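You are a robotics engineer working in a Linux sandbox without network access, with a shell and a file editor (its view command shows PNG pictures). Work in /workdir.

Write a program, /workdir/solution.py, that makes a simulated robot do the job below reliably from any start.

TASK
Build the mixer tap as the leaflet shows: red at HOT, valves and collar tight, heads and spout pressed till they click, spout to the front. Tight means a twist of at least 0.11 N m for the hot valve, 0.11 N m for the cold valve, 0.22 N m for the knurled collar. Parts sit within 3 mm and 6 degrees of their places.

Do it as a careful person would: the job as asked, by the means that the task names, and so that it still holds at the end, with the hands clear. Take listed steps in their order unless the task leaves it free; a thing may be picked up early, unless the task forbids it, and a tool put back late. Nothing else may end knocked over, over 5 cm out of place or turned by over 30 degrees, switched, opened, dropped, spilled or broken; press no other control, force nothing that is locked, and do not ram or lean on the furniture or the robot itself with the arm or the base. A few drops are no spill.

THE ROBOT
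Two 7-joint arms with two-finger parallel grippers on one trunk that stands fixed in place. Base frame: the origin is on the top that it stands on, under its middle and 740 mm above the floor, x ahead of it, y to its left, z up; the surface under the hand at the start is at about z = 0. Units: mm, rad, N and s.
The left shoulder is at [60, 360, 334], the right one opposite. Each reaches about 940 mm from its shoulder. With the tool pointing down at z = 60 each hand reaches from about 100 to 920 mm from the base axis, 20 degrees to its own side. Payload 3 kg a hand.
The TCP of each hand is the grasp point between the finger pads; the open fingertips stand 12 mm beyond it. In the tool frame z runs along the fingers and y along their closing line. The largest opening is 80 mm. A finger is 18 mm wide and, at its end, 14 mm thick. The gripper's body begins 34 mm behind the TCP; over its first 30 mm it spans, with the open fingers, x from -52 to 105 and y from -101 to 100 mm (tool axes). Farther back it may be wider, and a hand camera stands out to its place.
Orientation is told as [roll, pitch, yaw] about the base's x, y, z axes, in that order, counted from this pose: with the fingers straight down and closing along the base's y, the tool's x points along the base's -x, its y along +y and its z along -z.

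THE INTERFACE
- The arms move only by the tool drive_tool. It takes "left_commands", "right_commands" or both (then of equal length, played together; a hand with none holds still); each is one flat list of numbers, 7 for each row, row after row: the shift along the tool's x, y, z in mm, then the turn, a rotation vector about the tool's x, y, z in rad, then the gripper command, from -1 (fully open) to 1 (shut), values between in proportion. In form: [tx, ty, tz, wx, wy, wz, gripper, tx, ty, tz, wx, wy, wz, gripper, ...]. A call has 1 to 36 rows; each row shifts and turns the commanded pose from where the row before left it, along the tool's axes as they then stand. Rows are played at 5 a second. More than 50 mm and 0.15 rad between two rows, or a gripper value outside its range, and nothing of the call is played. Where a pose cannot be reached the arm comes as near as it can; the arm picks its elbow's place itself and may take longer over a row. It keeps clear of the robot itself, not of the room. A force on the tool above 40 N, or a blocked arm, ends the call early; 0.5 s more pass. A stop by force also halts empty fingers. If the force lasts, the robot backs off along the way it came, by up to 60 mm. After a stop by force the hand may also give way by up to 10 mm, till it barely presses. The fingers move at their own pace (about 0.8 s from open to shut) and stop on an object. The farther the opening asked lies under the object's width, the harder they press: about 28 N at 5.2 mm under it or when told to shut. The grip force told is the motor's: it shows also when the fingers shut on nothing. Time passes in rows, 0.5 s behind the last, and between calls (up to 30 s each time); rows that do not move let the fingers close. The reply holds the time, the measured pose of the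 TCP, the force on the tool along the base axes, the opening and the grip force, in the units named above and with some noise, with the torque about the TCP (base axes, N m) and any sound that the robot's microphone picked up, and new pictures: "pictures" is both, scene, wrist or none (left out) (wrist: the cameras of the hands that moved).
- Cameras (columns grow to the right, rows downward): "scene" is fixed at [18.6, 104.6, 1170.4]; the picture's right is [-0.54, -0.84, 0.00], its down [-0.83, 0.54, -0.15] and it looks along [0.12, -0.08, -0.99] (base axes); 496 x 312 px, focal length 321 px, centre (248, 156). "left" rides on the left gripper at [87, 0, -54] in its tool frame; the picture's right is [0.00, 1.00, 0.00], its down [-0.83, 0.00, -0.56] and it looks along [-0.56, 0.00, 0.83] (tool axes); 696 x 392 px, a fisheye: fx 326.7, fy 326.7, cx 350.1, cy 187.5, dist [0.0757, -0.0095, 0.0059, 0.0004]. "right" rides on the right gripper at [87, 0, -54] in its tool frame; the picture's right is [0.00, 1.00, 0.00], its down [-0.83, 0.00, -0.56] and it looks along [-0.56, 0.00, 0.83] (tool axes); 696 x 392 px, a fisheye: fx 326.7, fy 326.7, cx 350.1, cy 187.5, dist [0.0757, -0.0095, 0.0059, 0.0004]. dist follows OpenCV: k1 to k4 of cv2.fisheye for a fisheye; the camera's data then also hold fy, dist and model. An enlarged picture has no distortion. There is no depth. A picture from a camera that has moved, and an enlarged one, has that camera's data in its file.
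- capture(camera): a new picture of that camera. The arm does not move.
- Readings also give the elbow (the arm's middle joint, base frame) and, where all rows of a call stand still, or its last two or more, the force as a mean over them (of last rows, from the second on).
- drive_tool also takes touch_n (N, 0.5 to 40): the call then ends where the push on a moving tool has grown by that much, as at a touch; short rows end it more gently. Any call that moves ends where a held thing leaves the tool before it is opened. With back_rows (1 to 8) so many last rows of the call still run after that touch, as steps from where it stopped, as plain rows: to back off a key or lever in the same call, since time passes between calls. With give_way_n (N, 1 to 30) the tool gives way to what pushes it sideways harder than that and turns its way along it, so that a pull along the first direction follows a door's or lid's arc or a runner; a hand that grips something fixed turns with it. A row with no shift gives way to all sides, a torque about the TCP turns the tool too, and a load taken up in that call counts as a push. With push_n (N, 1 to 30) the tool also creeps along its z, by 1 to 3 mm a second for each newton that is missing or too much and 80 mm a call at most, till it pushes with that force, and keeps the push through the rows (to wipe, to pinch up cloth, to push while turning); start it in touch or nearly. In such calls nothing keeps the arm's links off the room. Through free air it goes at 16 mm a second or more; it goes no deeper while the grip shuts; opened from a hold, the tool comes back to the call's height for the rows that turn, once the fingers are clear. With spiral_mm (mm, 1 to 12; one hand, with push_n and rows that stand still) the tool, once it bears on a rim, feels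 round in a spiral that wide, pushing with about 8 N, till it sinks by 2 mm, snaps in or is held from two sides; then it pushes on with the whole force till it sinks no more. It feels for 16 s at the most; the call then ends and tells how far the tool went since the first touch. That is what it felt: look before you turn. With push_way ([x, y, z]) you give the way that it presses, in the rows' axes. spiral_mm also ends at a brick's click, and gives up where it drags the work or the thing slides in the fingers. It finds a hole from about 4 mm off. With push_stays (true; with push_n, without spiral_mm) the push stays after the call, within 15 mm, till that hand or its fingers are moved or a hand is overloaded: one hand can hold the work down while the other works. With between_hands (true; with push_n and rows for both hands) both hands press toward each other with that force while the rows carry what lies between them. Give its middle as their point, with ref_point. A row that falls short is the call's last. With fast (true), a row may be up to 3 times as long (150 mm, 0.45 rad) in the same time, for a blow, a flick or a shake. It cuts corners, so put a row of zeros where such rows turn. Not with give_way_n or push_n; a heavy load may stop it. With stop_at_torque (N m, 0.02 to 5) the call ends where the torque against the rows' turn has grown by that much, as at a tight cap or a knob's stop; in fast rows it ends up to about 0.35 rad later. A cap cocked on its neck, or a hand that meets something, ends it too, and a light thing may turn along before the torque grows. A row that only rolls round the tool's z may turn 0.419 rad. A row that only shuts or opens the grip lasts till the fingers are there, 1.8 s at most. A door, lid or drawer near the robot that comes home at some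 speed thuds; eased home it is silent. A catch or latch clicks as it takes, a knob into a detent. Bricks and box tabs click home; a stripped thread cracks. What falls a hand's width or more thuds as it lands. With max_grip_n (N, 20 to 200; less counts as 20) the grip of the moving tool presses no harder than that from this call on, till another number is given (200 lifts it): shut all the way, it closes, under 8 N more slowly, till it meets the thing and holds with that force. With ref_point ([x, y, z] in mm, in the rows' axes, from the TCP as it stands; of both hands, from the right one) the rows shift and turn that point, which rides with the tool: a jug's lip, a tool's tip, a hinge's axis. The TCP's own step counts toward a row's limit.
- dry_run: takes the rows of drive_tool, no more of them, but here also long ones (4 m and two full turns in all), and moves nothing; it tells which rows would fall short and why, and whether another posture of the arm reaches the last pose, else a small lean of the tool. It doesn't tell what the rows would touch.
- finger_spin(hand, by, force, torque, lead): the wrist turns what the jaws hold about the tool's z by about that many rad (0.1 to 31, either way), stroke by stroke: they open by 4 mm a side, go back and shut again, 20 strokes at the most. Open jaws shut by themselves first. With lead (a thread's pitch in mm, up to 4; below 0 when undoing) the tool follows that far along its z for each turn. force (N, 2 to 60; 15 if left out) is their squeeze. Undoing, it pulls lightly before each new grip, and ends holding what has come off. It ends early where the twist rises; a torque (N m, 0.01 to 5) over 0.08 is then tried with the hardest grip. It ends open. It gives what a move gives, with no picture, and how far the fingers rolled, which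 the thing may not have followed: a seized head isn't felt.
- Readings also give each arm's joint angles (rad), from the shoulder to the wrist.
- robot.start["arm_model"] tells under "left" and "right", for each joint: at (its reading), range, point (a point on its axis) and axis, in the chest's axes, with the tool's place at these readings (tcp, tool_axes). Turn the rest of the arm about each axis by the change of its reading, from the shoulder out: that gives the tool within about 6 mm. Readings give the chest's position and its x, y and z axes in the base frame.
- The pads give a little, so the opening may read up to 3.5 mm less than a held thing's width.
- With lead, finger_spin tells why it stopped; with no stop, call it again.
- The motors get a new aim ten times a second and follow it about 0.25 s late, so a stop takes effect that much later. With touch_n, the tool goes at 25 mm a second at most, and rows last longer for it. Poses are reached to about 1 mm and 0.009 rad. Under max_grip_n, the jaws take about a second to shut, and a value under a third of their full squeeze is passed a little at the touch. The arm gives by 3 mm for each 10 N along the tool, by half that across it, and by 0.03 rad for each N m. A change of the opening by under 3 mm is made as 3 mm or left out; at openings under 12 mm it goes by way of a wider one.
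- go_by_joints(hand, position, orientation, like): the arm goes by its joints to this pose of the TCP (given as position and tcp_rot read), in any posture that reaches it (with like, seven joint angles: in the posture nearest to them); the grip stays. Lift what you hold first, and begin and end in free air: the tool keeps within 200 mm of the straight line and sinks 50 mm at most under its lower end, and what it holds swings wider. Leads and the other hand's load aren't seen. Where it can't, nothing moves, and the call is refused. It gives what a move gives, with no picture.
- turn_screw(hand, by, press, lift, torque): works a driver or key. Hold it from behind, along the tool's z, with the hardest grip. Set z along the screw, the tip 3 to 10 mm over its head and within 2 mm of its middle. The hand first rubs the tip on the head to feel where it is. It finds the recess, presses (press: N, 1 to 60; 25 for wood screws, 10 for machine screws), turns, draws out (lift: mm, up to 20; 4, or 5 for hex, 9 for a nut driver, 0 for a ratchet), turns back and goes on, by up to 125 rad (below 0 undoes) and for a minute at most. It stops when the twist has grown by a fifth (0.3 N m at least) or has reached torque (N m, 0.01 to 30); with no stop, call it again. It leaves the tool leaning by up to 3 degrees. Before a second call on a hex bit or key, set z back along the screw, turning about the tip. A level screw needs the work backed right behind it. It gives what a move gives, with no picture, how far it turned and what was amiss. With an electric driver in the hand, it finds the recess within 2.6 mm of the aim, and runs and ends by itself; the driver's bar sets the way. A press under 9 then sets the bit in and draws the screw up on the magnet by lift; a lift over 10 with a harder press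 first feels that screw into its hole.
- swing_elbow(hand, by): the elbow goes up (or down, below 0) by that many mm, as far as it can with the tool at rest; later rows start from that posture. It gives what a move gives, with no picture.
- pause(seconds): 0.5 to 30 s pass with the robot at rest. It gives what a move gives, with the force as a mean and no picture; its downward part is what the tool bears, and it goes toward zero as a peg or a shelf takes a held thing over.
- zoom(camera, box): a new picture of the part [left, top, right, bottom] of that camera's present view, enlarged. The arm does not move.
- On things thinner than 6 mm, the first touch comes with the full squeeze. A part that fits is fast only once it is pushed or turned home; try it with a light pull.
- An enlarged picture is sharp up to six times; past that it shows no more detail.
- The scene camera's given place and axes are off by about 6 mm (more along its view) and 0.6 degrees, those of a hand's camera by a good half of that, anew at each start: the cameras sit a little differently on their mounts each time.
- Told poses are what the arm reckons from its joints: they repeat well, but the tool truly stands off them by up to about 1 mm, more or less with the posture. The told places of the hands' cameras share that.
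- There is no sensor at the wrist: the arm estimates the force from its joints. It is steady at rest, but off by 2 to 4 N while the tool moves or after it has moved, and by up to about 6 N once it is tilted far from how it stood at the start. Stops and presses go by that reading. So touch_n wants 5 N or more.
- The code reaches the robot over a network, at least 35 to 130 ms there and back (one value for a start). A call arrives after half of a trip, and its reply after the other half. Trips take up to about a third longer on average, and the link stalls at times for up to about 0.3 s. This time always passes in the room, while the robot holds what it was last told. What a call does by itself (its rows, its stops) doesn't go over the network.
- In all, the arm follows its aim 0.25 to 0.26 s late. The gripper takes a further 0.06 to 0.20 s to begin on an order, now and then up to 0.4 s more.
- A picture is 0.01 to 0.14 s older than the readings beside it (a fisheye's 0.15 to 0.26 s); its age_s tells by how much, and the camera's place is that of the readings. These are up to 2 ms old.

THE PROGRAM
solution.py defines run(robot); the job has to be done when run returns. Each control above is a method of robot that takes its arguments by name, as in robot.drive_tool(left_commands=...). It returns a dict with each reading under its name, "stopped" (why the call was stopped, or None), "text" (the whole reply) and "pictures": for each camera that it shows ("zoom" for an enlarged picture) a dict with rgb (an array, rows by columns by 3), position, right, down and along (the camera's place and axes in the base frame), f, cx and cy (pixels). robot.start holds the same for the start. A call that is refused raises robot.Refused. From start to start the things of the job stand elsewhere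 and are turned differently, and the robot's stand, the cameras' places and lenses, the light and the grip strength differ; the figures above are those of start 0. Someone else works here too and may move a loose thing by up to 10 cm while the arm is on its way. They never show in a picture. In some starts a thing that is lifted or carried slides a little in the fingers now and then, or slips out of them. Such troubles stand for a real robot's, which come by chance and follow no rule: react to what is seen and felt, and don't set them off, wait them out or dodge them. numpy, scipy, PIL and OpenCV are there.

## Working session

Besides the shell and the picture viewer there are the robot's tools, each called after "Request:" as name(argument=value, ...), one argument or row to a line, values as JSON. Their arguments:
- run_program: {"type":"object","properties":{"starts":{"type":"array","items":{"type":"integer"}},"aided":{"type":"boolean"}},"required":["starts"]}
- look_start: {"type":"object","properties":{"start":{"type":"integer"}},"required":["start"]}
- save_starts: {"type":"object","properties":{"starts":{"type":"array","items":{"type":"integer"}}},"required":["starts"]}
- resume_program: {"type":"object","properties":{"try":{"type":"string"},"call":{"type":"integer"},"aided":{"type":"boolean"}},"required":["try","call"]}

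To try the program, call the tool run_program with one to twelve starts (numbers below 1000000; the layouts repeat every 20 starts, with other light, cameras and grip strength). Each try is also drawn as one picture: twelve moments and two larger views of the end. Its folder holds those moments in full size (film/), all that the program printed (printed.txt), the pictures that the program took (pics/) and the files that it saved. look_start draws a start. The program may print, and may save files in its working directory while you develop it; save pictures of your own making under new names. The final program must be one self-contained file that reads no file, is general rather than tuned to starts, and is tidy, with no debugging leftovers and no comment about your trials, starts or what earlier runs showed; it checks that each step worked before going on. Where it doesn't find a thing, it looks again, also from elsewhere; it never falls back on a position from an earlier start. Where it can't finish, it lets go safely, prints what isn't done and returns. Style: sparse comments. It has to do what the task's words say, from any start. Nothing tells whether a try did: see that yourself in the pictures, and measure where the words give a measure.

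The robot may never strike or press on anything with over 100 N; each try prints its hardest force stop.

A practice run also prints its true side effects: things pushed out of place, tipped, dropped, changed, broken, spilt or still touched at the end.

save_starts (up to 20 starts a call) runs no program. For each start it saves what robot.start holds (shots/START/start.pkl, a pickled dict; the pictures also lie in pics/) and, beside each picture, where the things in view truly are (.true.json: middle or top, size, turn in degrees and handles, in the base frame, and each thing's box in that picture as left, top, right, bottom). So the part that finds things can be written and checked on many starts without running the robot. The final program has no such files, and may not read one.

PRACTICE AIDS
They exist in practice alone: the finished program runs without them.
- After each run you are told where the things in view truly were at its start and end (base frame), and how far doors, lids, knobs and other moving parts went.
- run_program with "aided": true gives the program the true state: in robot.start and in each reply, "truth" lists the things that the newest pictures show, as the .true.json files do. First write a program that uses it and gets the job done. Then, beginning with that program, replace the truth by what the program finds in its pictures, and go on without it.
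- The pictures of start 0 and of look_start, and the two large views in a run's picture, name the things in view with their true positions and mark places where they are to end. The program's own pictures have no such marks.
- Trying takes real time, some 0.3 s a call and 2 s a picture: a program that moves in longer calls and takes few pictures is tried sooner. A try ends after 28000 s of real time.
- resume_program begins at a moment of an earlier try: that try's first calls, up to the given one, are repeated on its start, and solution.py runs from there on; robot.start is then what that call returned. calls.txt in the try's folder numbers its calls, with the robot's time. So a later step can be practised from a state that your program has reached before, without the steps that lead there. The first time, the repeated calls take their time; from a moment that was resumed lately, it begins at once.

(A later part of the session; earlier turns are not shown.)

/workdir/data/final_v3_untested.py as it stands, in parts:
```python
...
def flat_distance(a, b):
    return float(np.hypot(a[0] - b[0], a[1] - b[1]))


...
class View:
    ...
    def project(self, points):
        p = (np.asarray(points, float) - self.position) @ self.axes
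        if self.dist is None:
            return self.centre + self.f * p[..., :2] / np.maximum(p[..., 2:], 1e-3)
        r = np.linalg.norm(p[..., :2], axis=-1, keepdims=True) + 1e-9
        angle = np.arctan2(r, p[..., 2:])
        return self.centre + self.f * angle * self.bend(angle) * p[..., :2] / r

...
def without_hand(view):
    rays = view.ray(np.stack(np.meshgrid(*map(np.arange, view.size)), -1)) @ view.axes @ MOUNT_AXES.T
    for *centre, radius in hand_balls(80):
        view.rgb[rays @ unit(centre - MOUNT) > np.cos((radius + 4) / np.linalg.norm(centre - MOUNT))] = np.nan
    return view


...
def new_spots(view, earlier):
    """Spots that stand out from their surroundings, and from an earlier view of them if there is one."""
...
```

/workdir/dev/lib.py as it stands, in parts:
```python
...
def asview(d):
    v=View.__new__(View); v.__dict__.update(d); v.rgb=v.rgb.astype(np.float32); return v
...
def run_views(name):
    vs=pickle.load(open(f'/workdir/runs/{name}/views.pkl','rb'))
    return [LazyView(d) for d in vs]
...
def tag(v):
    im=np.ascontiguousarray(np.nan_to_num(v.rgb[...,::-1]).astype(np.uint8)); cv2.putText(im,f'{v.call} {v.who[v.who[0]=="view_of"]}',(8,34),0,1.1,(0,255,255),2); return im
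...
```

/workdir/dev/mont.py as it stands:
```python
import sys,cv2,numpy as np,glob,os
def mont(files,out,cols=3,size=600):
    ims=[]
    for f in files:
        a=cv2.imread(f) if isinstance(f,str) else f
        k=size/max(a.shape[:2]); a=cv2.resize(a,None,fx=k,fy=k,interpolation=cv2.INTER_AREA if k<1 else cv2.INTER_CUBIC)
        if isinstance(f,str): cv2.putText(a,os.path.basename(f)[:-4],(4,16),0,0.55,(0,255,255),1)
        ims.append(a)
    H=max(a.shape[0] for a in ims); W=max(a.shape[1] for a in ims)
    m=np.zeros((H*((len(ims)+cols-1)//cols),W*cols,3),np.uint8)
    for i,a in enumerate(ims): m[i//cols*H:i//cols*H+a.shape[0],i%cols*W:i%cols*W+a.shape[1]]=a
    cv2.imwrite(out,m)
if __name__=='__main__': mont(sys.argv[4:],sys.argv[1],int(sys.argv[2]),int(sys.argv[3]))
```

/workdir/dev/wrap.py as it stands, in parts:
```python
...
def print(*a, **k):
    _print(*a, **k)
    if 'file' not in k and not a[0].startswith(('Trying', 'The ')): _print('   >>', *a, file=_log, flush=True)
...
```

```bash
cd /workdir; cat runs/065_start134/printed.txt | cut -c1-160; grep -n -E "^   # |SETBACK" runs/065_start134/log.txt | sed -n '/slipped/,$p' | head -90 | cut -c1-200
```

```text
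The hot valve is tight at 0.55 N m.
Trying again: the cold valve is not where it was.
The cold valve is tight at 0.69 N m.
Trying again: the hot shroud slipped out of the fingers.
Trying again: the hot shroud is not where it was.
Trying again: the hot shroud has moved.
Trying again: the hot shroud has moved.
Trying again: the hot shroud has moved.
Trying again: the hot shroud is not where it was.
Trying again: the hot shroud is not where it was.
Trying again: the hot shroud is not where it was.
Trying again: the hot shroud has moved.
Trying again: the hot shroud has moved.
Trying again: the hot shroud is not where it was.
Trying again: the hot shroud is not where it was.
Trying again: the hot shroud is not where it was.
Trying again: no free way for the right arm.
Trying again: no free way for the left arm.
Trying again: no free way for the right arm.
Trying again: no free way for the left arm.
Stopped: the hot shroud is not where it was. Not fitted: hot shroud, cold shroud, hot head, cold head, bush, collar, spout.
426:   # SETBACK the hot shroud slipped out of the fingers
448:   # seen [389.75 -95.8   50.  ] 0.51 [388.45 -84.09  55.4 ] [-1.  0.  0.] False
458:   # seen [  22.23 -505.12   15.  ] 0.51 [  45.16 -539.53   20.4 ] [-0.71  0.71  0.  ] False
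479:   # seen [349.02  48.08  73.  ] 0.58 [326.57  34.45  78.4 ] [0. 1. 0.] False
481:   # seen [329.08  35.39  73.  ] 0.55 [322.81  34.    78.4 ] [0. 1. 0.] False
483:   # seen [339.41  57.93  73.  ] 0.58 [325.69  34.65  78.4 ] [0. 1. 0.] False
504:   # seen [297.94 427.41  33.  ] 0.52 [290.16 446.52  38.4 ] [1. 0. 0.] False
507:   # seen [313.85 461.2   33.  ] 0.54 [289.72 447.5   38.4 ] [1. 0. 0.] False
514:   # seen [343.05  68.49  73.  ] 0.51 [323.    38.89  78.4 ] [0. 1. 0.] False
554:   # seen [340.02 -27.17  50.  ] 0.56 [338.92 -38.61  55.4 ] [1. 0. 0.] False
556:   # seen [340.01 -48.21  50.  ] 0.55 [338.66 -38.44  55.4 ] [1. 0. 0.] False
573:   # seen [247.92  37.13  73.  ] 0.52 [230.07  38.58  78.4 ] [0. 1. 0.] False
576:   # seen [229.8   37.13  73.  ] 0.52 [229.95  36.58  78.4 ] [0. 1. 0.] False
578:   # seen [227.37  41.51  73.  ] 0.54 [229.91  36.96  78.4 ] [0. 1. 0.] False
587:   # seen [415.47 -50.41  50.  ] 0.53 [417.21 -67.24  55.4 ] [-1.  0.  0.] False
610:   # seen [280.38 156.92  96.  ] 0.51 [262.39 146.83 101.4 ] [0.99 0.13 0.  ] False
614:   # seen [277.07 246.44  96.  ] 0.56 [262.09 235.94 101.4 ] [1. 0. 0.] False
653:   # seen [279.21 247.68  96.  ] 0.51 [270.75 238.35 119.14] [ 0.88  0.   -0.48] False
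655:   # seen [346.92 439.15  33.  ] 0.57 [352.27 443.95  38.4 ] [-1.  0.  0.] False
657:   # seen [348.91 463.01  33.  ] 0.59 [352.25 443.83  38.4 ] [-1.  0.  0.] False
661:   # seen [346.92 520.66  33.  ] 0.51 [352.26 507.58  38.4 ] [-1.  0.  0.] False
713:   # seen [277.17 254.2   96.  ] 0.55 [262.   251.72 101.4 ] [0.99 0.13 0.  ] False
721:   # seen [314.43 461.91  33.  ] 0.57 [299.01 455.46  38.4 ] [ 0.99 -0.13  0.  ] False
728:   # seen [346.93 448.31  33.  ] 0.53 [351.87 456.    38.4 ] [-1.  0.  0.] False
730:   # seen [317.11 464.21  33.  ] 0.51 [343.96 456.17  35.89] [-0.88  0.    0.48] False
734:   # seen [346.93 533.79  33.  ] 0.53 [352.26 527.11  38.4 ] [-1.  0.  0.] False
767:   # seen [309.34 464.36  33.  ] 0.59 [328.1  456.71  38.4 ] [-1.  0.  0.] False
770:   # seen [309.34 516.02  33.  ] 0.6 [328.05 527.91  38.4 ] [-1.  0.  0.] False
771:   # ===== hot shroud -1.49
772:   # move_out hot shroud -1.49
778:   # look hot shroud 0.4 [265.01 525.1   31.14] [-63.03  -2.81  -7.26] [ 0.76  0.   -0.64] [0.64 0.   0.76]
779:   # SETBACK the hot shroud is not where it was
801:   # seen [312.43 515.57  33.  ] 0.55 [298.83 524.27  38.4 ] [1. 0. 0.] False
803:   # seen [316.41 461.92  33.  ] 0.57 [298.99 455.89  38.4 ] [ 0.99 -0.13  0.  ] False
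809:   # seen [297.29 367.51  73.  ] 0.52 [343.54 346.08  78.4 ] [-1.  0.  0.] False
812:   # seen [339.41 342.94  73.  ] 0.51 [322.54 368.19  78.4 ] [-0. -1.  0.] False
818:   # seen [309.33 520.    33.  ] 0.59 [328.42 527.89  38.4 ] [-1.  0.  0.] False
820:   # seen [311.32 466.35  33.  ] 0.6 [328.46 456.69  38.4 ] [-1.  0.  0.] False
841:   # seen [349.41 -10.98  50.  ] 0.5 [344.64 -33.33  55.4 ] [1. 0. 0.] False
849:   # seen [346.91 535.78  33.  ] 0.52 [351.88 525.83  38.4 ] [-1.  0.  0.] False
853:   # seen [346.91 442.35  33.  ] 0.53 [352.23 454.78  38.4 ] [-1.  0.  0.] False
865:   # seen [346.92 518.67  33.  ] 0.52 [351.89 505.55  38.4 ] [-1.  0.  0.] False
870:   # seen [344.93 427.22  33.  ] 0.56 [351.78 443.15  38.4 ] [-1.  0.  0.] False
879:   # seen [316.41 456.5   33.  ] 0.62 [299.42 441.59  38.4 ] [ 0.99 -0.13  0.  ] False
881:   # seen [334.3  422.73  33.  ] 0.54 [347.61 438.23  38.4 ] [-1.  0.  0.] False
883:   # seen [302.51 422.73  33.  ] 0.6 [299.48 441.01  38.4 ] [ 0.99 -0.13  0.  ] False
890:   # seen [278.77 248.13  96.  ] 0.57 [262.22 236.04 101.4 ] [1. 0. 0.] False
912:   # seen [311.33 446.31  33.  ] 0.61 [328.27 438.56  38.4 ] [-0.99 -0.13  0.  ] False
914:   # seen [291.46 420.48  33.  ] 0.6 [328.02 438.31  38.4 ] [-0.99 -0.13  0.  ] False
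927:   # seen [278.82 243.73  96.  ] 0.53 [262.84 240.84 101.4 ] [ 0.99 -0.13  0.  ] False
932:   # seen [278.82 149.25  96.  ] 0.52 [262.65 147.21 101.4 ] [1. 0. 0.] False
935:   # seen [344.85  70.29  73.  ] 0.51 [323.2   39.14  78.4 ] [0. 1. 0.] False
949:   # seen [-52. 268.  15.] 0.52 [-27.15 268.65  38.14] [-0.23 -0.85 -0.48] False
964:   # seen [230.94  41.01  73.  ] 0.53 [229.64  36.22  78.4 ] [0. 1. 0.] False
981:   # seen [235.48  46.16  73.  ] 0.52 [244.18  37.14  78.4 ] [0. 1. 0.] False
1000:   # seen [280.31 152.43  96.  ] 0.53 [263.02 146.39 101.4 ] [ 0.99 -0.13  0.  ] False
1005:   # seen [341.22  59.57  73.  ] 0.59 [323.9  34.4  78.4] [0. 1. 0.] False
1008:   # seen [330.94  35.3   73.  ] 0.56 [323.15  33.99  78.4 ] [0. 1. 0.] False
1011:   # seen [309.19  33.49  73.  ] 0.57 [344.55  56.17  78.4 ] [-1.  0.  0.] False
1098:   # ===== hot shroud None
1099:   # move_out hot shroud -1.38
1106:   # look hot shroud 0.53 [332.71 432.09  38.4 ] [33.29 -9.5   0.  ] [ 0.  0. -1.] [0. 1. 0.]
1107:   # look hot shroud 0.55 [334.06 431.43  38.4 ] [ 1.35 -0.66 -0.  ] [ 0.  0. -1.] [0. 1. 0.]
1108:   # SETBACK the hot shroud has moved
1109:   # ===== hot shroud -0.41
1110:   # move_out hot shroud -0.41
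1117:   # look hot shroud 0.49 [340.06 457.62  38.4 ] [ 6.   26.19  0.  ] [-0.  0. -1.] [-1.  0.  0.]
1118:   # look hot shroud 0.47 [341.26 457.63  38.4 ] [ 1.2   0.01 -0.  ] [-0.  0. -1.] [-1.  0.  0.]
1119:   # SETBACK the hot shroud has moved
1120:   # ===== hot shroud -2.95
1121:   # move_out hot shroud -1.35
1128:   # look hot shroud 0.46 [327.93 440.9   38.4 ] [-13.33 -16.73   0.  ] [ 0.  0. -1.] [0.13 0.99 0.  ]
1129:   # look hot shroud 0.47 [334.02 439.47  38.4 ] [ 6.09 -1.43  0.  ] [ 0.  0. -1.] [0. 1. 0.]
1130:   # look hot shroud 0.49 [334.02 439.87  38.4 ] [0.  0.4 0. ] [ 0.  0. -1.] [0. 1. 0.]
1131:   # SETBACK the hot shroud has moved
1132:   # ===== hot shroud -0.69
1133:   # move_out hot shroud -0.69
1140:   # look hot shroud 0.38 [314.59 475.59  61.  ] [-19.43  35.72  22.6 ] [-1.  0. -0.] [ 0.  0. -1.]
1141:   # SETBACK the hot shroud is not where it was
1154:   # seen [329.75 427.4   33.  ] 0.56 [333.11 448.02  38.4 ] [-0.99 -0.13  0.  ] False
1156:   # seen [315.84 459.21  33.  ] 0.54 [289.74 447.09  38.4 ] [1. 0. 0.] False
1178:   # seen [314.43 461.91  33.  ] 0.58 [345.42 453.09  38.4 ] [-1.  0.  0.] False
1180:   # seen [314.43 515.56  33.  ] 0.55 [298.43 524.26  38.4 ] [1. 0. 0.] False
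1182:   # seen [337.82 342.83  73.  ] 0.52 [322.95 367.63  78.4 ] [-0. -1.  0.] False
1194:   # seen [309.34 466.35  33.  ] 0.6 [327.71 456.69  38.4 ] [-1.  0.  0.] False
1196:   # seen [311.33 518.01  33.  ] 0.59 [328.04 527.89  38.4 ] [-1.  0.  0.] False
1209:   # seen [346.92 458.25  33.  ] 0.53 [351.88 455.05  38.4 ] [-1.  0.  0.] False
1211:   # seen [317.1  462.22  33.  ] 0.51 [344.35 455.82  35.89] [-0.88  0.    0.48] False
1215:   # seen [346.92 529.81  33.  ] 0.52 [351.88 526.23  38.4 ] [-1.  0.  0.] False
1225:   # seen [334.29 422.72  33.  ] 0.59 [298.87 441.02  38.4 ] [ 0.99 -0.13  0.  ] False
```

```bash
cd /workdir; cat src/h_bench.py
```

```text
# ---------------------------------------------------------------- knowing the bench

OUTLOOKS = [[(x, side * y, z) for side in (1, -1) for y in ys] for x, ys, z in (
    (290, (110, 330, 540), 520), (210, (10, 190, 520), 480), (380, (30, 230, 450), 480))]
FAR_OUTLOOKS = [(x, y, 520) for x in (500, 620) for y in (-500, -300, 0, 300, 500)]
HOT, MIDDLE, COLD = 90, 0, -90
SEATS = {HOT: Seat(101, 14.25), MIDDLE: Seat(111, 16), COLD: Seat(101, 14.25)}
Sighting = namedtuple('Sighting', 'score kind foot axes')


class Bench:
    """Where the tap, its holders and the loose parts are."""

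    def __init__(self, room, parts):
        self.room, self.loose = room, list(parts)
        self.spout = next(part for part in parts if isinstance(part, Spout))
        self.centre = self.axes = self.block = self.bare = None
        self.first_views, self.doubted = {}, []
        for valve in (part for part in parts if isinstance(part, Valve)):
            valve.lookalikes = [part for part in parts if part.kind == (Head, valve.colour)]

    def seat(self, along):
        return self.centre + self.axes[:, 1] * along

    def note(self, part, foot, axes):
        part.foot, part.axes = foot, axes
        part.ground = 0. if part is self.spout else self.ground_under(part.middle)
        self.room.solids[part.name] = part.solids()

    def forget(self, part):
        if self.room.solids.pop(part.name, None):
            self.doubted.append(part.middle)

    def ground_under(self, point):
        boxes = [box for name in ('deck', 'rack', 'block') for box in self.room.solids.get(name, [])]
        return max([box.half[2] for box in boxes if 5 < box.half[2] < point[2] and box.distance(at_height(point, 0)) < 0], default=0.)

    def ground_behind(self, view, point):
        levels = PLATE_TOP, DECK_TOP, BLOCK_TOP, RACK_TOP, 0.
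        return next(z for z in levels if self.ground_under(view.on_level(view.project(point), z + 12)) == z)

    def look_down(self, eye):
        arm = self.room.arms['left' if eye[1] > 0 else 'right']
        stance = self.room.stance([arm], grips_at(np.add(eye, [40., 0, -90]), 0, 0.6, 80), 0 * UP)
        if stance is None:
            return arm, None
        self.room.take_up(stance)
        arm.set_opening(80)
        return arm, without_hand(arm.picture())

    @staticmethod
    def matched(parts, sightings, least):
        """The best sighting of each part that has one."""
        found = {}
        for sighting in sorted(sightings, key=lambda s: -s.score):
            takers = [part for part in parts if part.kind == sighting.kind and part not in found]
            if takers and sighting.score > least and all(flat_distance(sighting.foot, s.foot) > 18 for s in found.values()):
                found[takers[0]] = sighting
        return found

    def inspect(self, arm, view, parts, sightings):
        """Adds to the sightings what enlarged pictures of the view's likely spots show."""
        known = [part.middle for part in self.loose if part not in parts and part.foot is not None]
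        for colour, point in likely_spots(view):
            sure = self.matched(parts, sightings, 0.72)
            kinds = {part.kind: part for part in parts if part.colour == colour and part not in sure}
            if kinds and all(flat_distance(point, spot) > 18 for spot in known + [s.foot for s in sure.values()]):
                close = arm.close_up(point, 50)
                score, foot, axes, kind = best_fit((*part.identify(close, close.project(point)), kind) for kind, part in kinds.items())
                if score > 0.5:
                    sightings.append(Sighting(score - flat_distance(foot, view.position) / 2000, kind, foot, axes))

    def search(self, parts, rounds):
        """Looks for parts from one round of outlooks after another; yields the views so far and what is still missing."""
        views, sightings = [], []
        for outlooks in rounds:
            for eye in outlooks:
                arm, view = self.look_down(eye)
                if view is not None:
                    views.append(view)
                    self.first_views[eye] = view
                    self.inspect(arm, view, parts, sightings)
            found = self.matched(parts, sightings, 0)
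            for part, sighting in found.items():
                self.note(part, sighting.foot, sighting.axes)
            yield views, [part for part in parts if part not in found]

    def find_spout(self, views):
        """The spout leans toward its outlet in the block."""
        outlet = find_outlet(views, self.block + 3 * UP)
        self.note(self.spout, self.block + 3 * UP - 1.5 * heading(outlet), turn(2, outlet) @ turn(1, 0.04))

    def find_spout_again(self, eyes):
        spout, views = self.spout, [required(self.look_down(eye)[1], 'no view of the bench') for eye in eyes]
        seated, upright = flat_distance(spout.foot, self.centre) < 10, spout.axes
        score, foot, axes = find_fallen(spout, views, list(map(self.first_views.get, eyes, views)))
        hidden = self.room.hidden_share(np.array([view.position for view in views]), foot + spout.line() @ axes.T, [spout.name])
        note('fallen', score, foot, axes[2], hidden)
        if score > 0.62 and axes[2, 2] < 0.9 and hidden.min() < 0.5 and self.confirm_fallen(foot, axes):
            return
        if seated:
            self.note(spout, self.centre + spout.rest * UP, upright)
        else:
            self.find_spout(views)

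    def confirm_fallen(self, foot, axes):
        """Measures the fallen spout from nearby, and tells whether it is really there."""
        self.note(self.spout, foot, axes)
        over = at_height(foot + axes @ self.spout.line().mean(0), 330)
        views = list(filter(None, (self.look_down(over + [-30, y, 0])[1] for y in (-130, 0, 130))))
        score, foot, axes = self.spout.fit_views(views, SPOUT_PLAY) if views else (1., foot, axes)
        note('closer', score, foot, axes[2])
        flat = abs(axes[2, 1]) > 0.993 and foot[2] < 25
        self.note(self.spout, *(self.spout.settled(foot, axes) if flat else (foot, axes)))
        return score > 0.28

    def recognise(self, part, view, point, changed):
        """How well an enlarged picture of a point shows the part, in any pose: a score, its foot and its axes."""
        rivals = {other.kind: copy(other) for other in self.loose if other is not self.spout}
        own, ground = rivals.pop(part.kind), self.ground_behind(view, point)
        for _ in range(2):
            for each in (own, *rivals.values()):
                each.ground = ground
            point = view.on_level(view.project(point), ground + 15)
            score, own.foot, own.axes = own.locate(view, point)
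            ground = self.ground_behind(view, (own.foot + 2 * own.middle) / 3)
            if ground == own.ground:
                break
        core = np.array([[*own.middle, 7.]])
        gap = min(self.room.thing_gap(core, ['leaflet']), self.room.thing_gap(core) + 10, solid_gap(core, MAST + COLUMNS))
        if score < 0.5 or gap < 0:
            return 0., own.foot, own.axes
        for rival in rivals.values():
            rival_score, rival.foot, rival.axes = rival.locate(view, point)
            if rival_score > score and rival.stands and flat_distance(rival.middle, own.middle) < (rival.width + own.width) / 2 - 4:
                return 0., own.foot, own.axes
        note('seen', point, score, own.foot, own.axes[:, 2], changed)
        doubts = sum(flat_distance(own.middle, spot) < 12 for spot in self.doubted)
        return score - 0.15 * np.sqrt(doubts) - 0.2 * (own.toppled and not changed), own.foot, own.axes

    def candidates(self, part, view, earlier, last, reach):
        """Spots of a view where the part may be, the nearest to its last place first, and whether each has changed."""
        spots = [(spot, earlier is not view) for spot in new_spots(view, earlier)]
        spots += [(spot, False) for colour, spot in likely_spots(view) if colour == part.colour and flat_distance(spot, last) < reach]
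        spots = [pair for pair in spots if not self.room.hidden_share(view.position[None], pair[0][None], ['deck']).any()]
        return sorted(spots, key=lambda pair: flat_distance(pair[0], last))[:10]

    def find_again(self, part):
        """Looks for a part that fell or was moved, first near to where it was last known."""
        last = self.centre if part.foot is None else part.foot
        eyes = sorted(sum(OUTLOOKS, FAR_OUTLOOKS), key=lambda eye: flat_distance(eye, last) + 300 * (eye not in OUTLOOKS[0]))
        if part is self.spout:
            return self.find_spout_again([eye for eye in eyes if eye in OUTLOOKS[0]][:3])
        best = 0., None, None
        for count, eye in enumerate(eyes):
            arm, view = self.look_down(eye)
            if view is None:
                continue
            for spot, changed in self.candidates(part, view, self.first_views.get(eye, view), last, 30 if count < 2 else np.inf):
                if best[0] < 0.72:
                    best = best_fit([best, self.recognise(part, arm.close_up(spot, 50), spot, changed)])
            if best[0] > max(0.72 - 0.1 * count, 0.55):
                break
        if best[0] < 0.25:
            raise Lost(f'the {part.name} was not found')
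        self.note(part, *best[1:])

    def find_fittings(self, views):
        score, centre, angle = find_tap(views)
        if score < 0.55:
            return False
        clear = GRID[..., 0] < centre[0] + 220
        rack = find_holder(views, (25, 57.5), RACK_TOP, clear)
        block = find_holder(views, (30, 30), BLOCK_TOP, clear & (np.linalg.norm(GRID - rack[1], axis=-1) > 90))
        leaflet = find_leaflet(views, centre)
        if min(rack[0], block[0], leaflet[0]) < 0.35:
            return False
        self.set_fittings((centre, angle), rack[1:], block[1:], leaflet[1:])
        self.bare = blur(abs(agreed(views, greyness, 0, 1)), 15) < 0.2
        self.find_spout(views)
        return True

    def set_fittings(self, tap, rack, block, leaflet):
        def box(place, half_x, half_y, top):
            return Solid(place[0], [half_x, half_y, top], turn(2, place[1]))

        self.centre, self.axes, self.block = tap[0], turn(2, tap[1]), block[0]
        self.room.set_walls(self.centre)
        self.room.solids.pop('unseen', None)
        slope = turn(2, leaflet[1]) @ turn(1, -1.07)
        self.room.solids.update(
            deck=[box(tap, 66, 161, DECK_TOP), box(tap, 30, 120, PLATE_TOP), box(tap, 11, 179, 3)],
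            seats=[Solid(self.seat(along), [radius, top], barrel=True) for along, radius, top in
                   ((HOT, 15, 102), (MIDDLE, 17, 112), (COLD, 15, 102))],
            rack=[box(rack, 26, 59, RACK_TOP), box(rack, 11, 77, 3)],
            block=[box(block, 31, 31, BLOCK_TOP), box(block, 11, 49, 3)],
            leaflet=[Solid(leaflet[0] + slope @ [152, 0, -30], [158, 222, 36], slope)])

    def measure_seat(self, along):
        """A seat's axis, from close above it."""
        seat, spot, tools = SEATS[along], self.seat(along), turn(2, ROUND[::2]) @ TOOL_DOWN @ turn(1, 0.45)
        for away in (150, 175, 200):
            grips = grips_at(spot + (seat.top + away) * UP - tools @ MOUNT, ROUND[::2], 0.45, 80)
            stance = required(self.room.stance(self.room.arms.values(), grips, 0 * UP), 'no hand gets over the tap')
            self.room.take_up(stance)
            view = stance.arm.close_up(spot + seat.top * UP, 30)
            score, found, _ = seat.trace(view, lambda x: (x, np.eye(3)), spot, [4, 4, 3], 8, (LIGHT,))
            note('seat', score, found, found - spot)
            if score > 0.55:
                return at_height(found, 0)
            self.room.failed.append(stance)
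        raise Setback('a seat of the tap was not found')

    def measure_seats(self):
        hot, middle, cold = map(self.measure_seat, SEATS)
        if abs(flat_distance(hot, cold) - (HOT - COLD)) > 4 or flat_distance(middle, (hot + cold) / 2) > 3:
            raise Setback("the tap's seats were not made out")
        self.centre, self.axes = (hot + middle + cold) / 3, turn(2, np.arctan2(cold[0] - hot[0], hot[1] - cold[1]))

    def survey(self):
        for views, missing in self.search([part for part in self.loose if part is not self.spout], OUTLOOKS):
            if (self.centre is not None or self.find_fittings(views)) and not missing:
                break
        if self.centre is None:
            raise Setback('the tap and its holders were not found')
```

```bash
cd /workdir; grep -n -E "# seen \[ ?[5-9][0-9][0-9]" runs/065_start134/log.txt | head -10 | cut -c1-160; echo; sed -n 405,428p runs/065_start134/log.txt | cut -c1-170; grep -n "picture<look_down" runs/065_start134/log.txt | sed -n '7,30p' | cut -c1-60 | tr '\n' ';'; cat dev/show.py; grep -n -A22 -E "^def new_spots|^def likely_spots" src/*.py | cut -d- -f3- | cut -c1-200; grep -n "^GRID" src/*.py
```

```text
256:   # seen [552. -92.  15.] 0.76 [532.38 -88.89  11.3 ] [ 1.   -0.07  0.  ] True

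419 jump<travel<take_up go_by r  693.8 [391.5, -360.2, 738.9] [-0.103, -0.103, 0.801] F [0.7, 0.7, -1.1] Tz 0.14 w 13.9 q [ 0.01 -0.45 -0.    1.45 -0.    2.   -0.79]
420 jump<travel<take_up go_by l  695.8 [406.2, 393.6, 558.4] [-0.56, 0.0, -0.555] F [-1.6, 1.0, -1.8] Tz 0.1 w 48.7 q [ 0.07 -0.39 -0.31  1.87  0.31  2.02 -0.67]
421 jump<travel<take_up go_by l  697.1 [441.9, 375.9, 446.9] [-0.96, 0.121, -0.305] F [-0.7, 0.2, -0.9] Tz 0.06 w 48.7 q [ 0.21 -0.24 -0.57  2.11  0.6   1.88 -0.55]
422 jump<travel<take_up go_by l  699.0 [436.7, 338.6, 223.4] [-0.998, 0.452, -0.091] F [-0.5, 0.8, -1.5] Tz 0.13 w 48.7 q [ 0.88  0.23 -1.22  2.38  0.87  1.66 -0.66]
423 jump<travel<take_up go_by l  701.0 [212.9, 449.2, 96.4] [0.003, 0.899, 0.984] F [-0.8, 1.2, -2.4] Tz 0.03 w 48.7 q [ 0.92  0.94 -1.38  2.74  0.9   1.66 -0.57]
425 close_up<view_of<look_closely zoom l 
   # look hot shroud 0.72 [197.17 425.18   0.  ] [-0.05 -0.14  0.  ] [1. 0. 0.] [0. 0. 1.]
426 line<reach<descend drive l  703.2 [212.9, 447.9, 96.4] [0.003, 0.901, 0.981] F [-1.3, 1.4, -2.5] Tz 0.04 w 48.7 q [ 0.93  0.94 -1.38  2.75  0.9   1.66 -0.57]
427 in_reach<descend<take dry_r l  every row is in reach
428 line<descend<take drive l {'left_commands': 13, 'touch_n': 10} 706.6 [197.9, 425.0, 38.3] [0.003, 0.901, 0.981] F [-1.1, -0.7, -2.4] Tz -0.01 w 48.7 q [ 0.84  0.97 -1
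429 settle<descend<take drive l  707.5 [197.2, 425.7, 38.2] [-0.009, 0.897, 0.97] F [-1.4, -0.3, -3.1] Tz 0.02 w 48.7 q [ 0.84  0.97 -1.14  2.77  1.09  1.55 -0.62]
430 settle<descend<take drive l  708.4 [196.9, 424.9, 38.0] [-0.009, 0.897, 0.97] F [-0.3, 0.1, -3.4] Tz -0.06 w 48.7 q [ 0.84  0.97 -1.13  2.77  1.09  1.55 -0.62]
431 set_opening<take<move_out drive l  709.6 [196.9, 425.0, 38.0] [-0.011, 0.897, 0.97] F [-0.1, -0.3, -3.3] Tz -0.07 w 39.8 q [ 0.84  0.97 -1.13  2.77  1.09  1.55 -0.62]
432 line<reach<lift drive l {'left_commands': 5, 'touch_n': 20} 711.3 [196.7, 425.2, 55.4] [-0.004, 0.902, 0.976] F [-1.2, -0.3, -3.2] Tz -0.04 w 31.2 q [ 0.89  0.94 -1.2
434 line<withdraw<take drive l  715.0 [212.7, 448.0, 96.8] [-0.006, 0.902, 0.976] F [-1.2, -1.3, -4.3] Tz -0.18 w 31.2 q [ 0.92  0.93 -1.38  2.75  0.9   1.65 -0.57]
436 close_up<view_of<check_hold zoom l 
   # hold 0.79 [-14.05   0.32   8.7 ] [-1.77 -3.81  0.2 ] TRUE off [-12.8  -0.2  11.3] tilt 0 vs 0
   # updated TRUE off [ 0.4 -0.2  1.5] tilt 0 vs 4
437 jump<travel<take_up go_by l  726.5 [345.3, 368.5, 173.1] [-0.215, 0.886, -0.939] F [-1.1, 0.4, -2.0] Tz -0.38 w 31.2 q [ 1.72  0.31 -1.48  2.56 -0.12  1.36 -0.65]
438 jump<travel<take_up go_by l  728.3 [362.8, 123.5, 224.7] [-0.098, 0.745, -0.651] F [-1.0, -0.4, -2.6] Tz -0.34 w 31.2 q [ 1.54  0.22 -0.95  2.19  0.19  1.59 -0.15]
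439 jump<travel<take_up go_by l  730.7 [450.3, -25.3, 186.8] [-0.114, 0.712, -0.27] F [-1.8, -0.4, -2.6] Tz -0.27 w 0.0 q [ 0.82  0.55 -0.2   1.67  0.44  1.59  0.24] hear
   # SETBACK the hot shroud slipped out of the fingers
441 set_opening<back_off drive l  733.8 [450.3, -25.2, 186.8] [-0.114, 0.712, -0.27] F [-1.8, -0.5, -2.7] Tz -0.28 w 13.9 q [ 0.82  0.55 -0.2   1.67  0.44  1.59  0.24]
442 jump<travel<take_up go_by l  736.1 [402.3, -1.5, 472.8] [-0.223, 0.324, -0.859] F [-0.2, -0.7, -1.1] Tz -0.26 w 13.9 q [ 0.68  0.03  0.05  1.63  0.18  1.82 -0.08]
254:275 picture<look_down<find_again captu r ;433:448 picture<look_down<find_again captu r ;439:457 picture<look_down<find_again captu l ;446:468 picture<look_down<find_again captu r ;463:494 picture<look_down<find_again captu r ;476:518 picture<look_down<find_again captu r ;495:545 picture<look_down<find_again captu l ;510:569 picture<look_down<find_again captu l ;528:597 picture<look_down<find_again captu r ;541:621 picture<look_down<find_again captu r ;550:636 picture<look_down<find_again captu r ;566:661 picture<look_down<find_again captu l ;585:688 picture<look_down<find_again captu r ;603:716 picture<look_down<find_again captu l ;618:740 picture<look_down<find_again captu l ;632:765 picture<look_down<find_again captu r ;648:792 picture<look_down<find_again captu l ;665:816 picture<look_down<find_again captu l ;680:842 picture<look_down<find_again captu r ;693:866 picture<look_down<find_again captu r ;710:894 picture<look_down<find_again captu l ;725:918 picture<look_down<find_again captu l ;744:945 picture<look_down<find_again captu r ;758:970 picture<look_down<find_again captu l ;from lib import *
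name,a,b=sys.argv[1],int(sys.argv[2]),int(sys.argv[3])
vs=[v for v in run_views(name) if a<=v.call<=b]
mont([tag(v) for v in vs],'/workdir/tmp/a.png',int(sys.argv[4]) if len(sys.argv)>4 else 5,int(sys.argv[5]) if len(sys.argv)>5 else 330)
src/g_survey.py:97:def likely_spots(view):
    """Spots worth a closer look, as (colour, point): patches of red or blue, and light rings around a dark middle."""
    wood = blur(np.float32(from_above(view, greyness(view), 25) < 0.45), 14) > 0.33
    allowed = wood & (abs(GRID[..., 1] - view.position[1]) < 260) & (GRID[..., 0] < 620)
    spots = []
    for colour in ('red', 'blue'):
        patch = blur(np.nan_to_num(from_above(view, np.clip(3 * view.tint(colour) - 0.9, 0, 1), 25)), 5)
        spots += [(colour, GRID[cell] + 25 * UP) for cell in peaks(patch * allowed, 0.05, 5)]
    light = from_above(view, view.tint('white'), 30)
    score = 0
    for radius, sigma in ((10.5, 1.2), (14, 2.)):
        ring = np.sort([cv2.warpAffine(light, np.column_stack([np.eye(2), radius / CELL * heading(a)[:2]]), light.shape[::-1])
                        for a in ROUND[::4]], 0)[3]
        score = np.maximum(score, np.nan_to_num(ring - blur(light, sigma)))
    return spots + [(None, GRID[cell] + 30 * UP) for cell in peaks(score * allowed, 0.25, 10)]


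def contrast(image):
    image = np.nan_to_num(image - np.nanmedian(image, (0, 1)))
    return blur(np.minimum(np.linalg.norm(blur(image, 1.2) - blur(image, 12), axis=2), 0.3), 7)


src/g_survey.py:119:def new_spots(view, earlier):
    """Spots that stand out from their surroundings, and from an earlier view of them if there is one."""
    now = from_above(view, view.shades(), 15)
    score = contrast(now)
    if earlier is not view:
        score = np.minimum(score, contrast(now - from_above(earlier, earlier.shades(), 15)))
    allowed = np.isfinite(now[..., 0]) & (abs(GRID[..., 1] - view.position[1]) < 260)
    return [GRID[cell] + 15 * UP for cell in peaks(score * allowed, 0.06, 30)]


def new_metal(view, earlier):
    """How much each pixel shows chrome, and brass, that an earlier view from the same place did not."""
    pixels = np.stack(np.meshgrid(*map(np.arange, view.size)), -1)
    change = view.shades() - sample(earlier.shades(), earlier.project(view.on_level(pixels, 0)))
    change = np.linalg.norm(change - np.nanmedian(change, (0, 1)), axis=2, keepdims=True)
    metal = np.dstack([2 * greyness(view) - 0.2, -2 * greyness(view) - 0.4])
    return np.nan_to_num(np.clip(np.minimum(change / 0.25, metal), 0, 1), nan=0.3)


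def find_fallen(spout, views, earlier):
    """The rough pose of a spout that lies on the bench or leans on something: a score, its foot and its axes."""
    metal = [new_metal(*pair) for pair in zip(views, earlier)]
    level = np.nan_to_num(np.mean([from_above(view, image[..., 0], 20) for view, image in zip(views, metal)], 0))
src/g_survey.py:6:GRID = np.stack(np.meshgrid(np.arange(-70, 830, CELL), np.arange(-900, 900, CELL), [0.], indexing='ij'), -1)[:, :, 0]
```

```bash
cd /workdir/dev; cat > t_far.py <<'E'
from lib import *
vs=[v for v in run_views('065_start134') if 440<v.call<1100 and 'picture' in str(v.who)]
T=np.array([770.,-19,20])
out=[]
for v in vs:
    v=asview({**v.__dict__,'rgb':v.rgb})
    uv=v.project(T); ok=(uv>0).all() and (uv<v.size).all()
    w=without_hand(v)
    sp=new_spots(w,w)
    d=[flat_distance(s,T) for s in sp]
    print(v.call,v.position.round(),uv.round(),ok,len(sp),np.round(min(d)) if d else None, int(np.argmin(d)) if d else None)
    if ok and abs(v.position[1])<320:
        im=tag(v); cv2.circle(im,tuple(np.int32(uv)),22,(0,255,0),1); out.append(im)
mont(out[:6],'/workdir/tmp/a.png',2,392)
E
python t_far.py
```

```text
Traceback (most recent call last):
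  File "/workdir/dev/t_far.py", line 14, in <module>
    mont(out[:6],'/workdir/tmp/a.png',2,392)
    ~~~~^^^^^^^^^^^^^^^^^^^^^^^^^^^^^^^^^^^^
  File "/workdir/dev/mont.py", line 9, in mont
    H=max(a.shape[0] for a in ims); W=max(a.shape[1] for a in ims)
ValueError: max() iterable argument is empty
```

View /workdir/tmp/a.png

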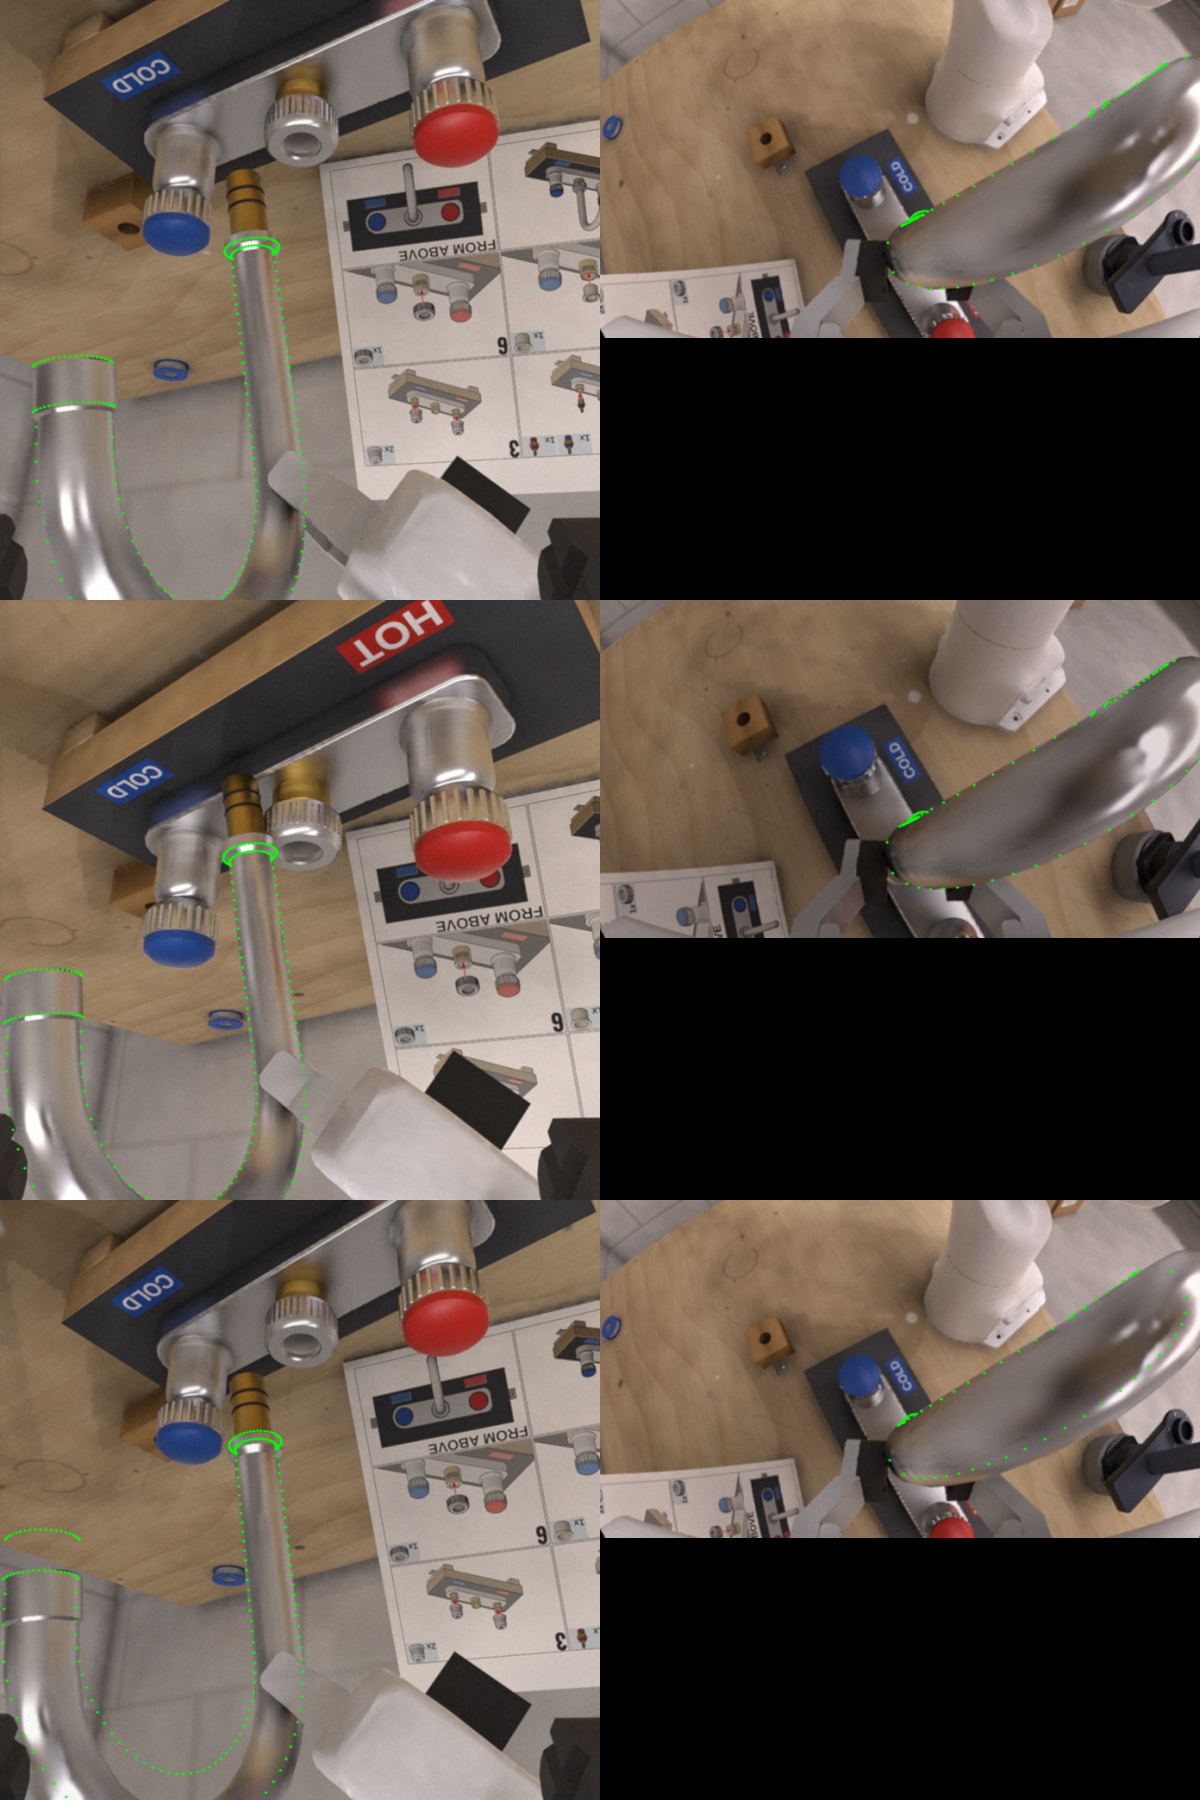

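```bash
cd /workdir/dev; sed -i "s/ and 'picture' in str(v.who)\]/ and 'look_down' in str(v.who)]/" t_far.py; python t_far.py 2>&1 | tail -30
```

```text
448 [ 288. -110.  528.] [402. 444.] False 27 127.0 20
457 [289. 109. 528.] [281. 443.] False 24 124.0 23
468 [ 288. -330.  528.] [510. 430.] False 24 133.0 16
494 [499.   1. 528.] [340. 353.] True 25 6.0 10
518 [378. -28. 488.] [360. 424.] False 23 69.0 21
545 [289. 329. 529.] [175. 429.] False 30 186.0 13
569 [379.  29. 488.] [320. 423.] False 22 117.0 21
597 [ 379. -230.  488.] [476. 415.] False 23 62.0 19
621 [ 288. -539.  528.] [595. 411.] False 25 303.0 21
636 [209.  -9. 487.] [349. 491.] False 23 254.0 20
661 [208.   9. 488.] [335. 489.] False 24 254.0 22
688 [ 498. -299.  528.] [511. 340.] True 17 93.0 8
716 [379. 229. 488.] [207. 414.] False 30 62.0 28
740 [288. 539. 528.] [ 94. 407.] False 30 341.0 13
765 [ 209. -189.  488.] [442. 484.] False 22 241.0 19
792 [499. 299. 529.] [174. 338.] True 30 125.0 27
816 [209. 189. 488.] [239. 481.] False 22 346.0 3
842 [ 379. -449.  488.] [582. 394.] False 24 214.0 21
866 [ 498. -499.  528.] [599. 325.] True 20 297.0 9
894 [380. 449. 488.] [106. 392.] False 30 252.0 17
918 [500. 499. 528.] [ 88. 325.] True 30 316.0 24
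945 [ 209. -520.  487.] [590. 453.] False 24 367.0 13
970 [209. 519. 488.] [ 97. 449.] False 30 444.0 9
1002 [288. 539. 528.] [ 93. 406.] False 30 343.0 12
1016 [288. 329. 528.] [175. 428.] False 30 185.0 12
1028 [378. 450. 488.] [106. 391.] True 30 254.0 17
1052 [208. 519. 488.] [ 99. 448.] False 29 398.0 10
1076 [287. 109. 528.] [281. 443.] False 25 124.0 23
```

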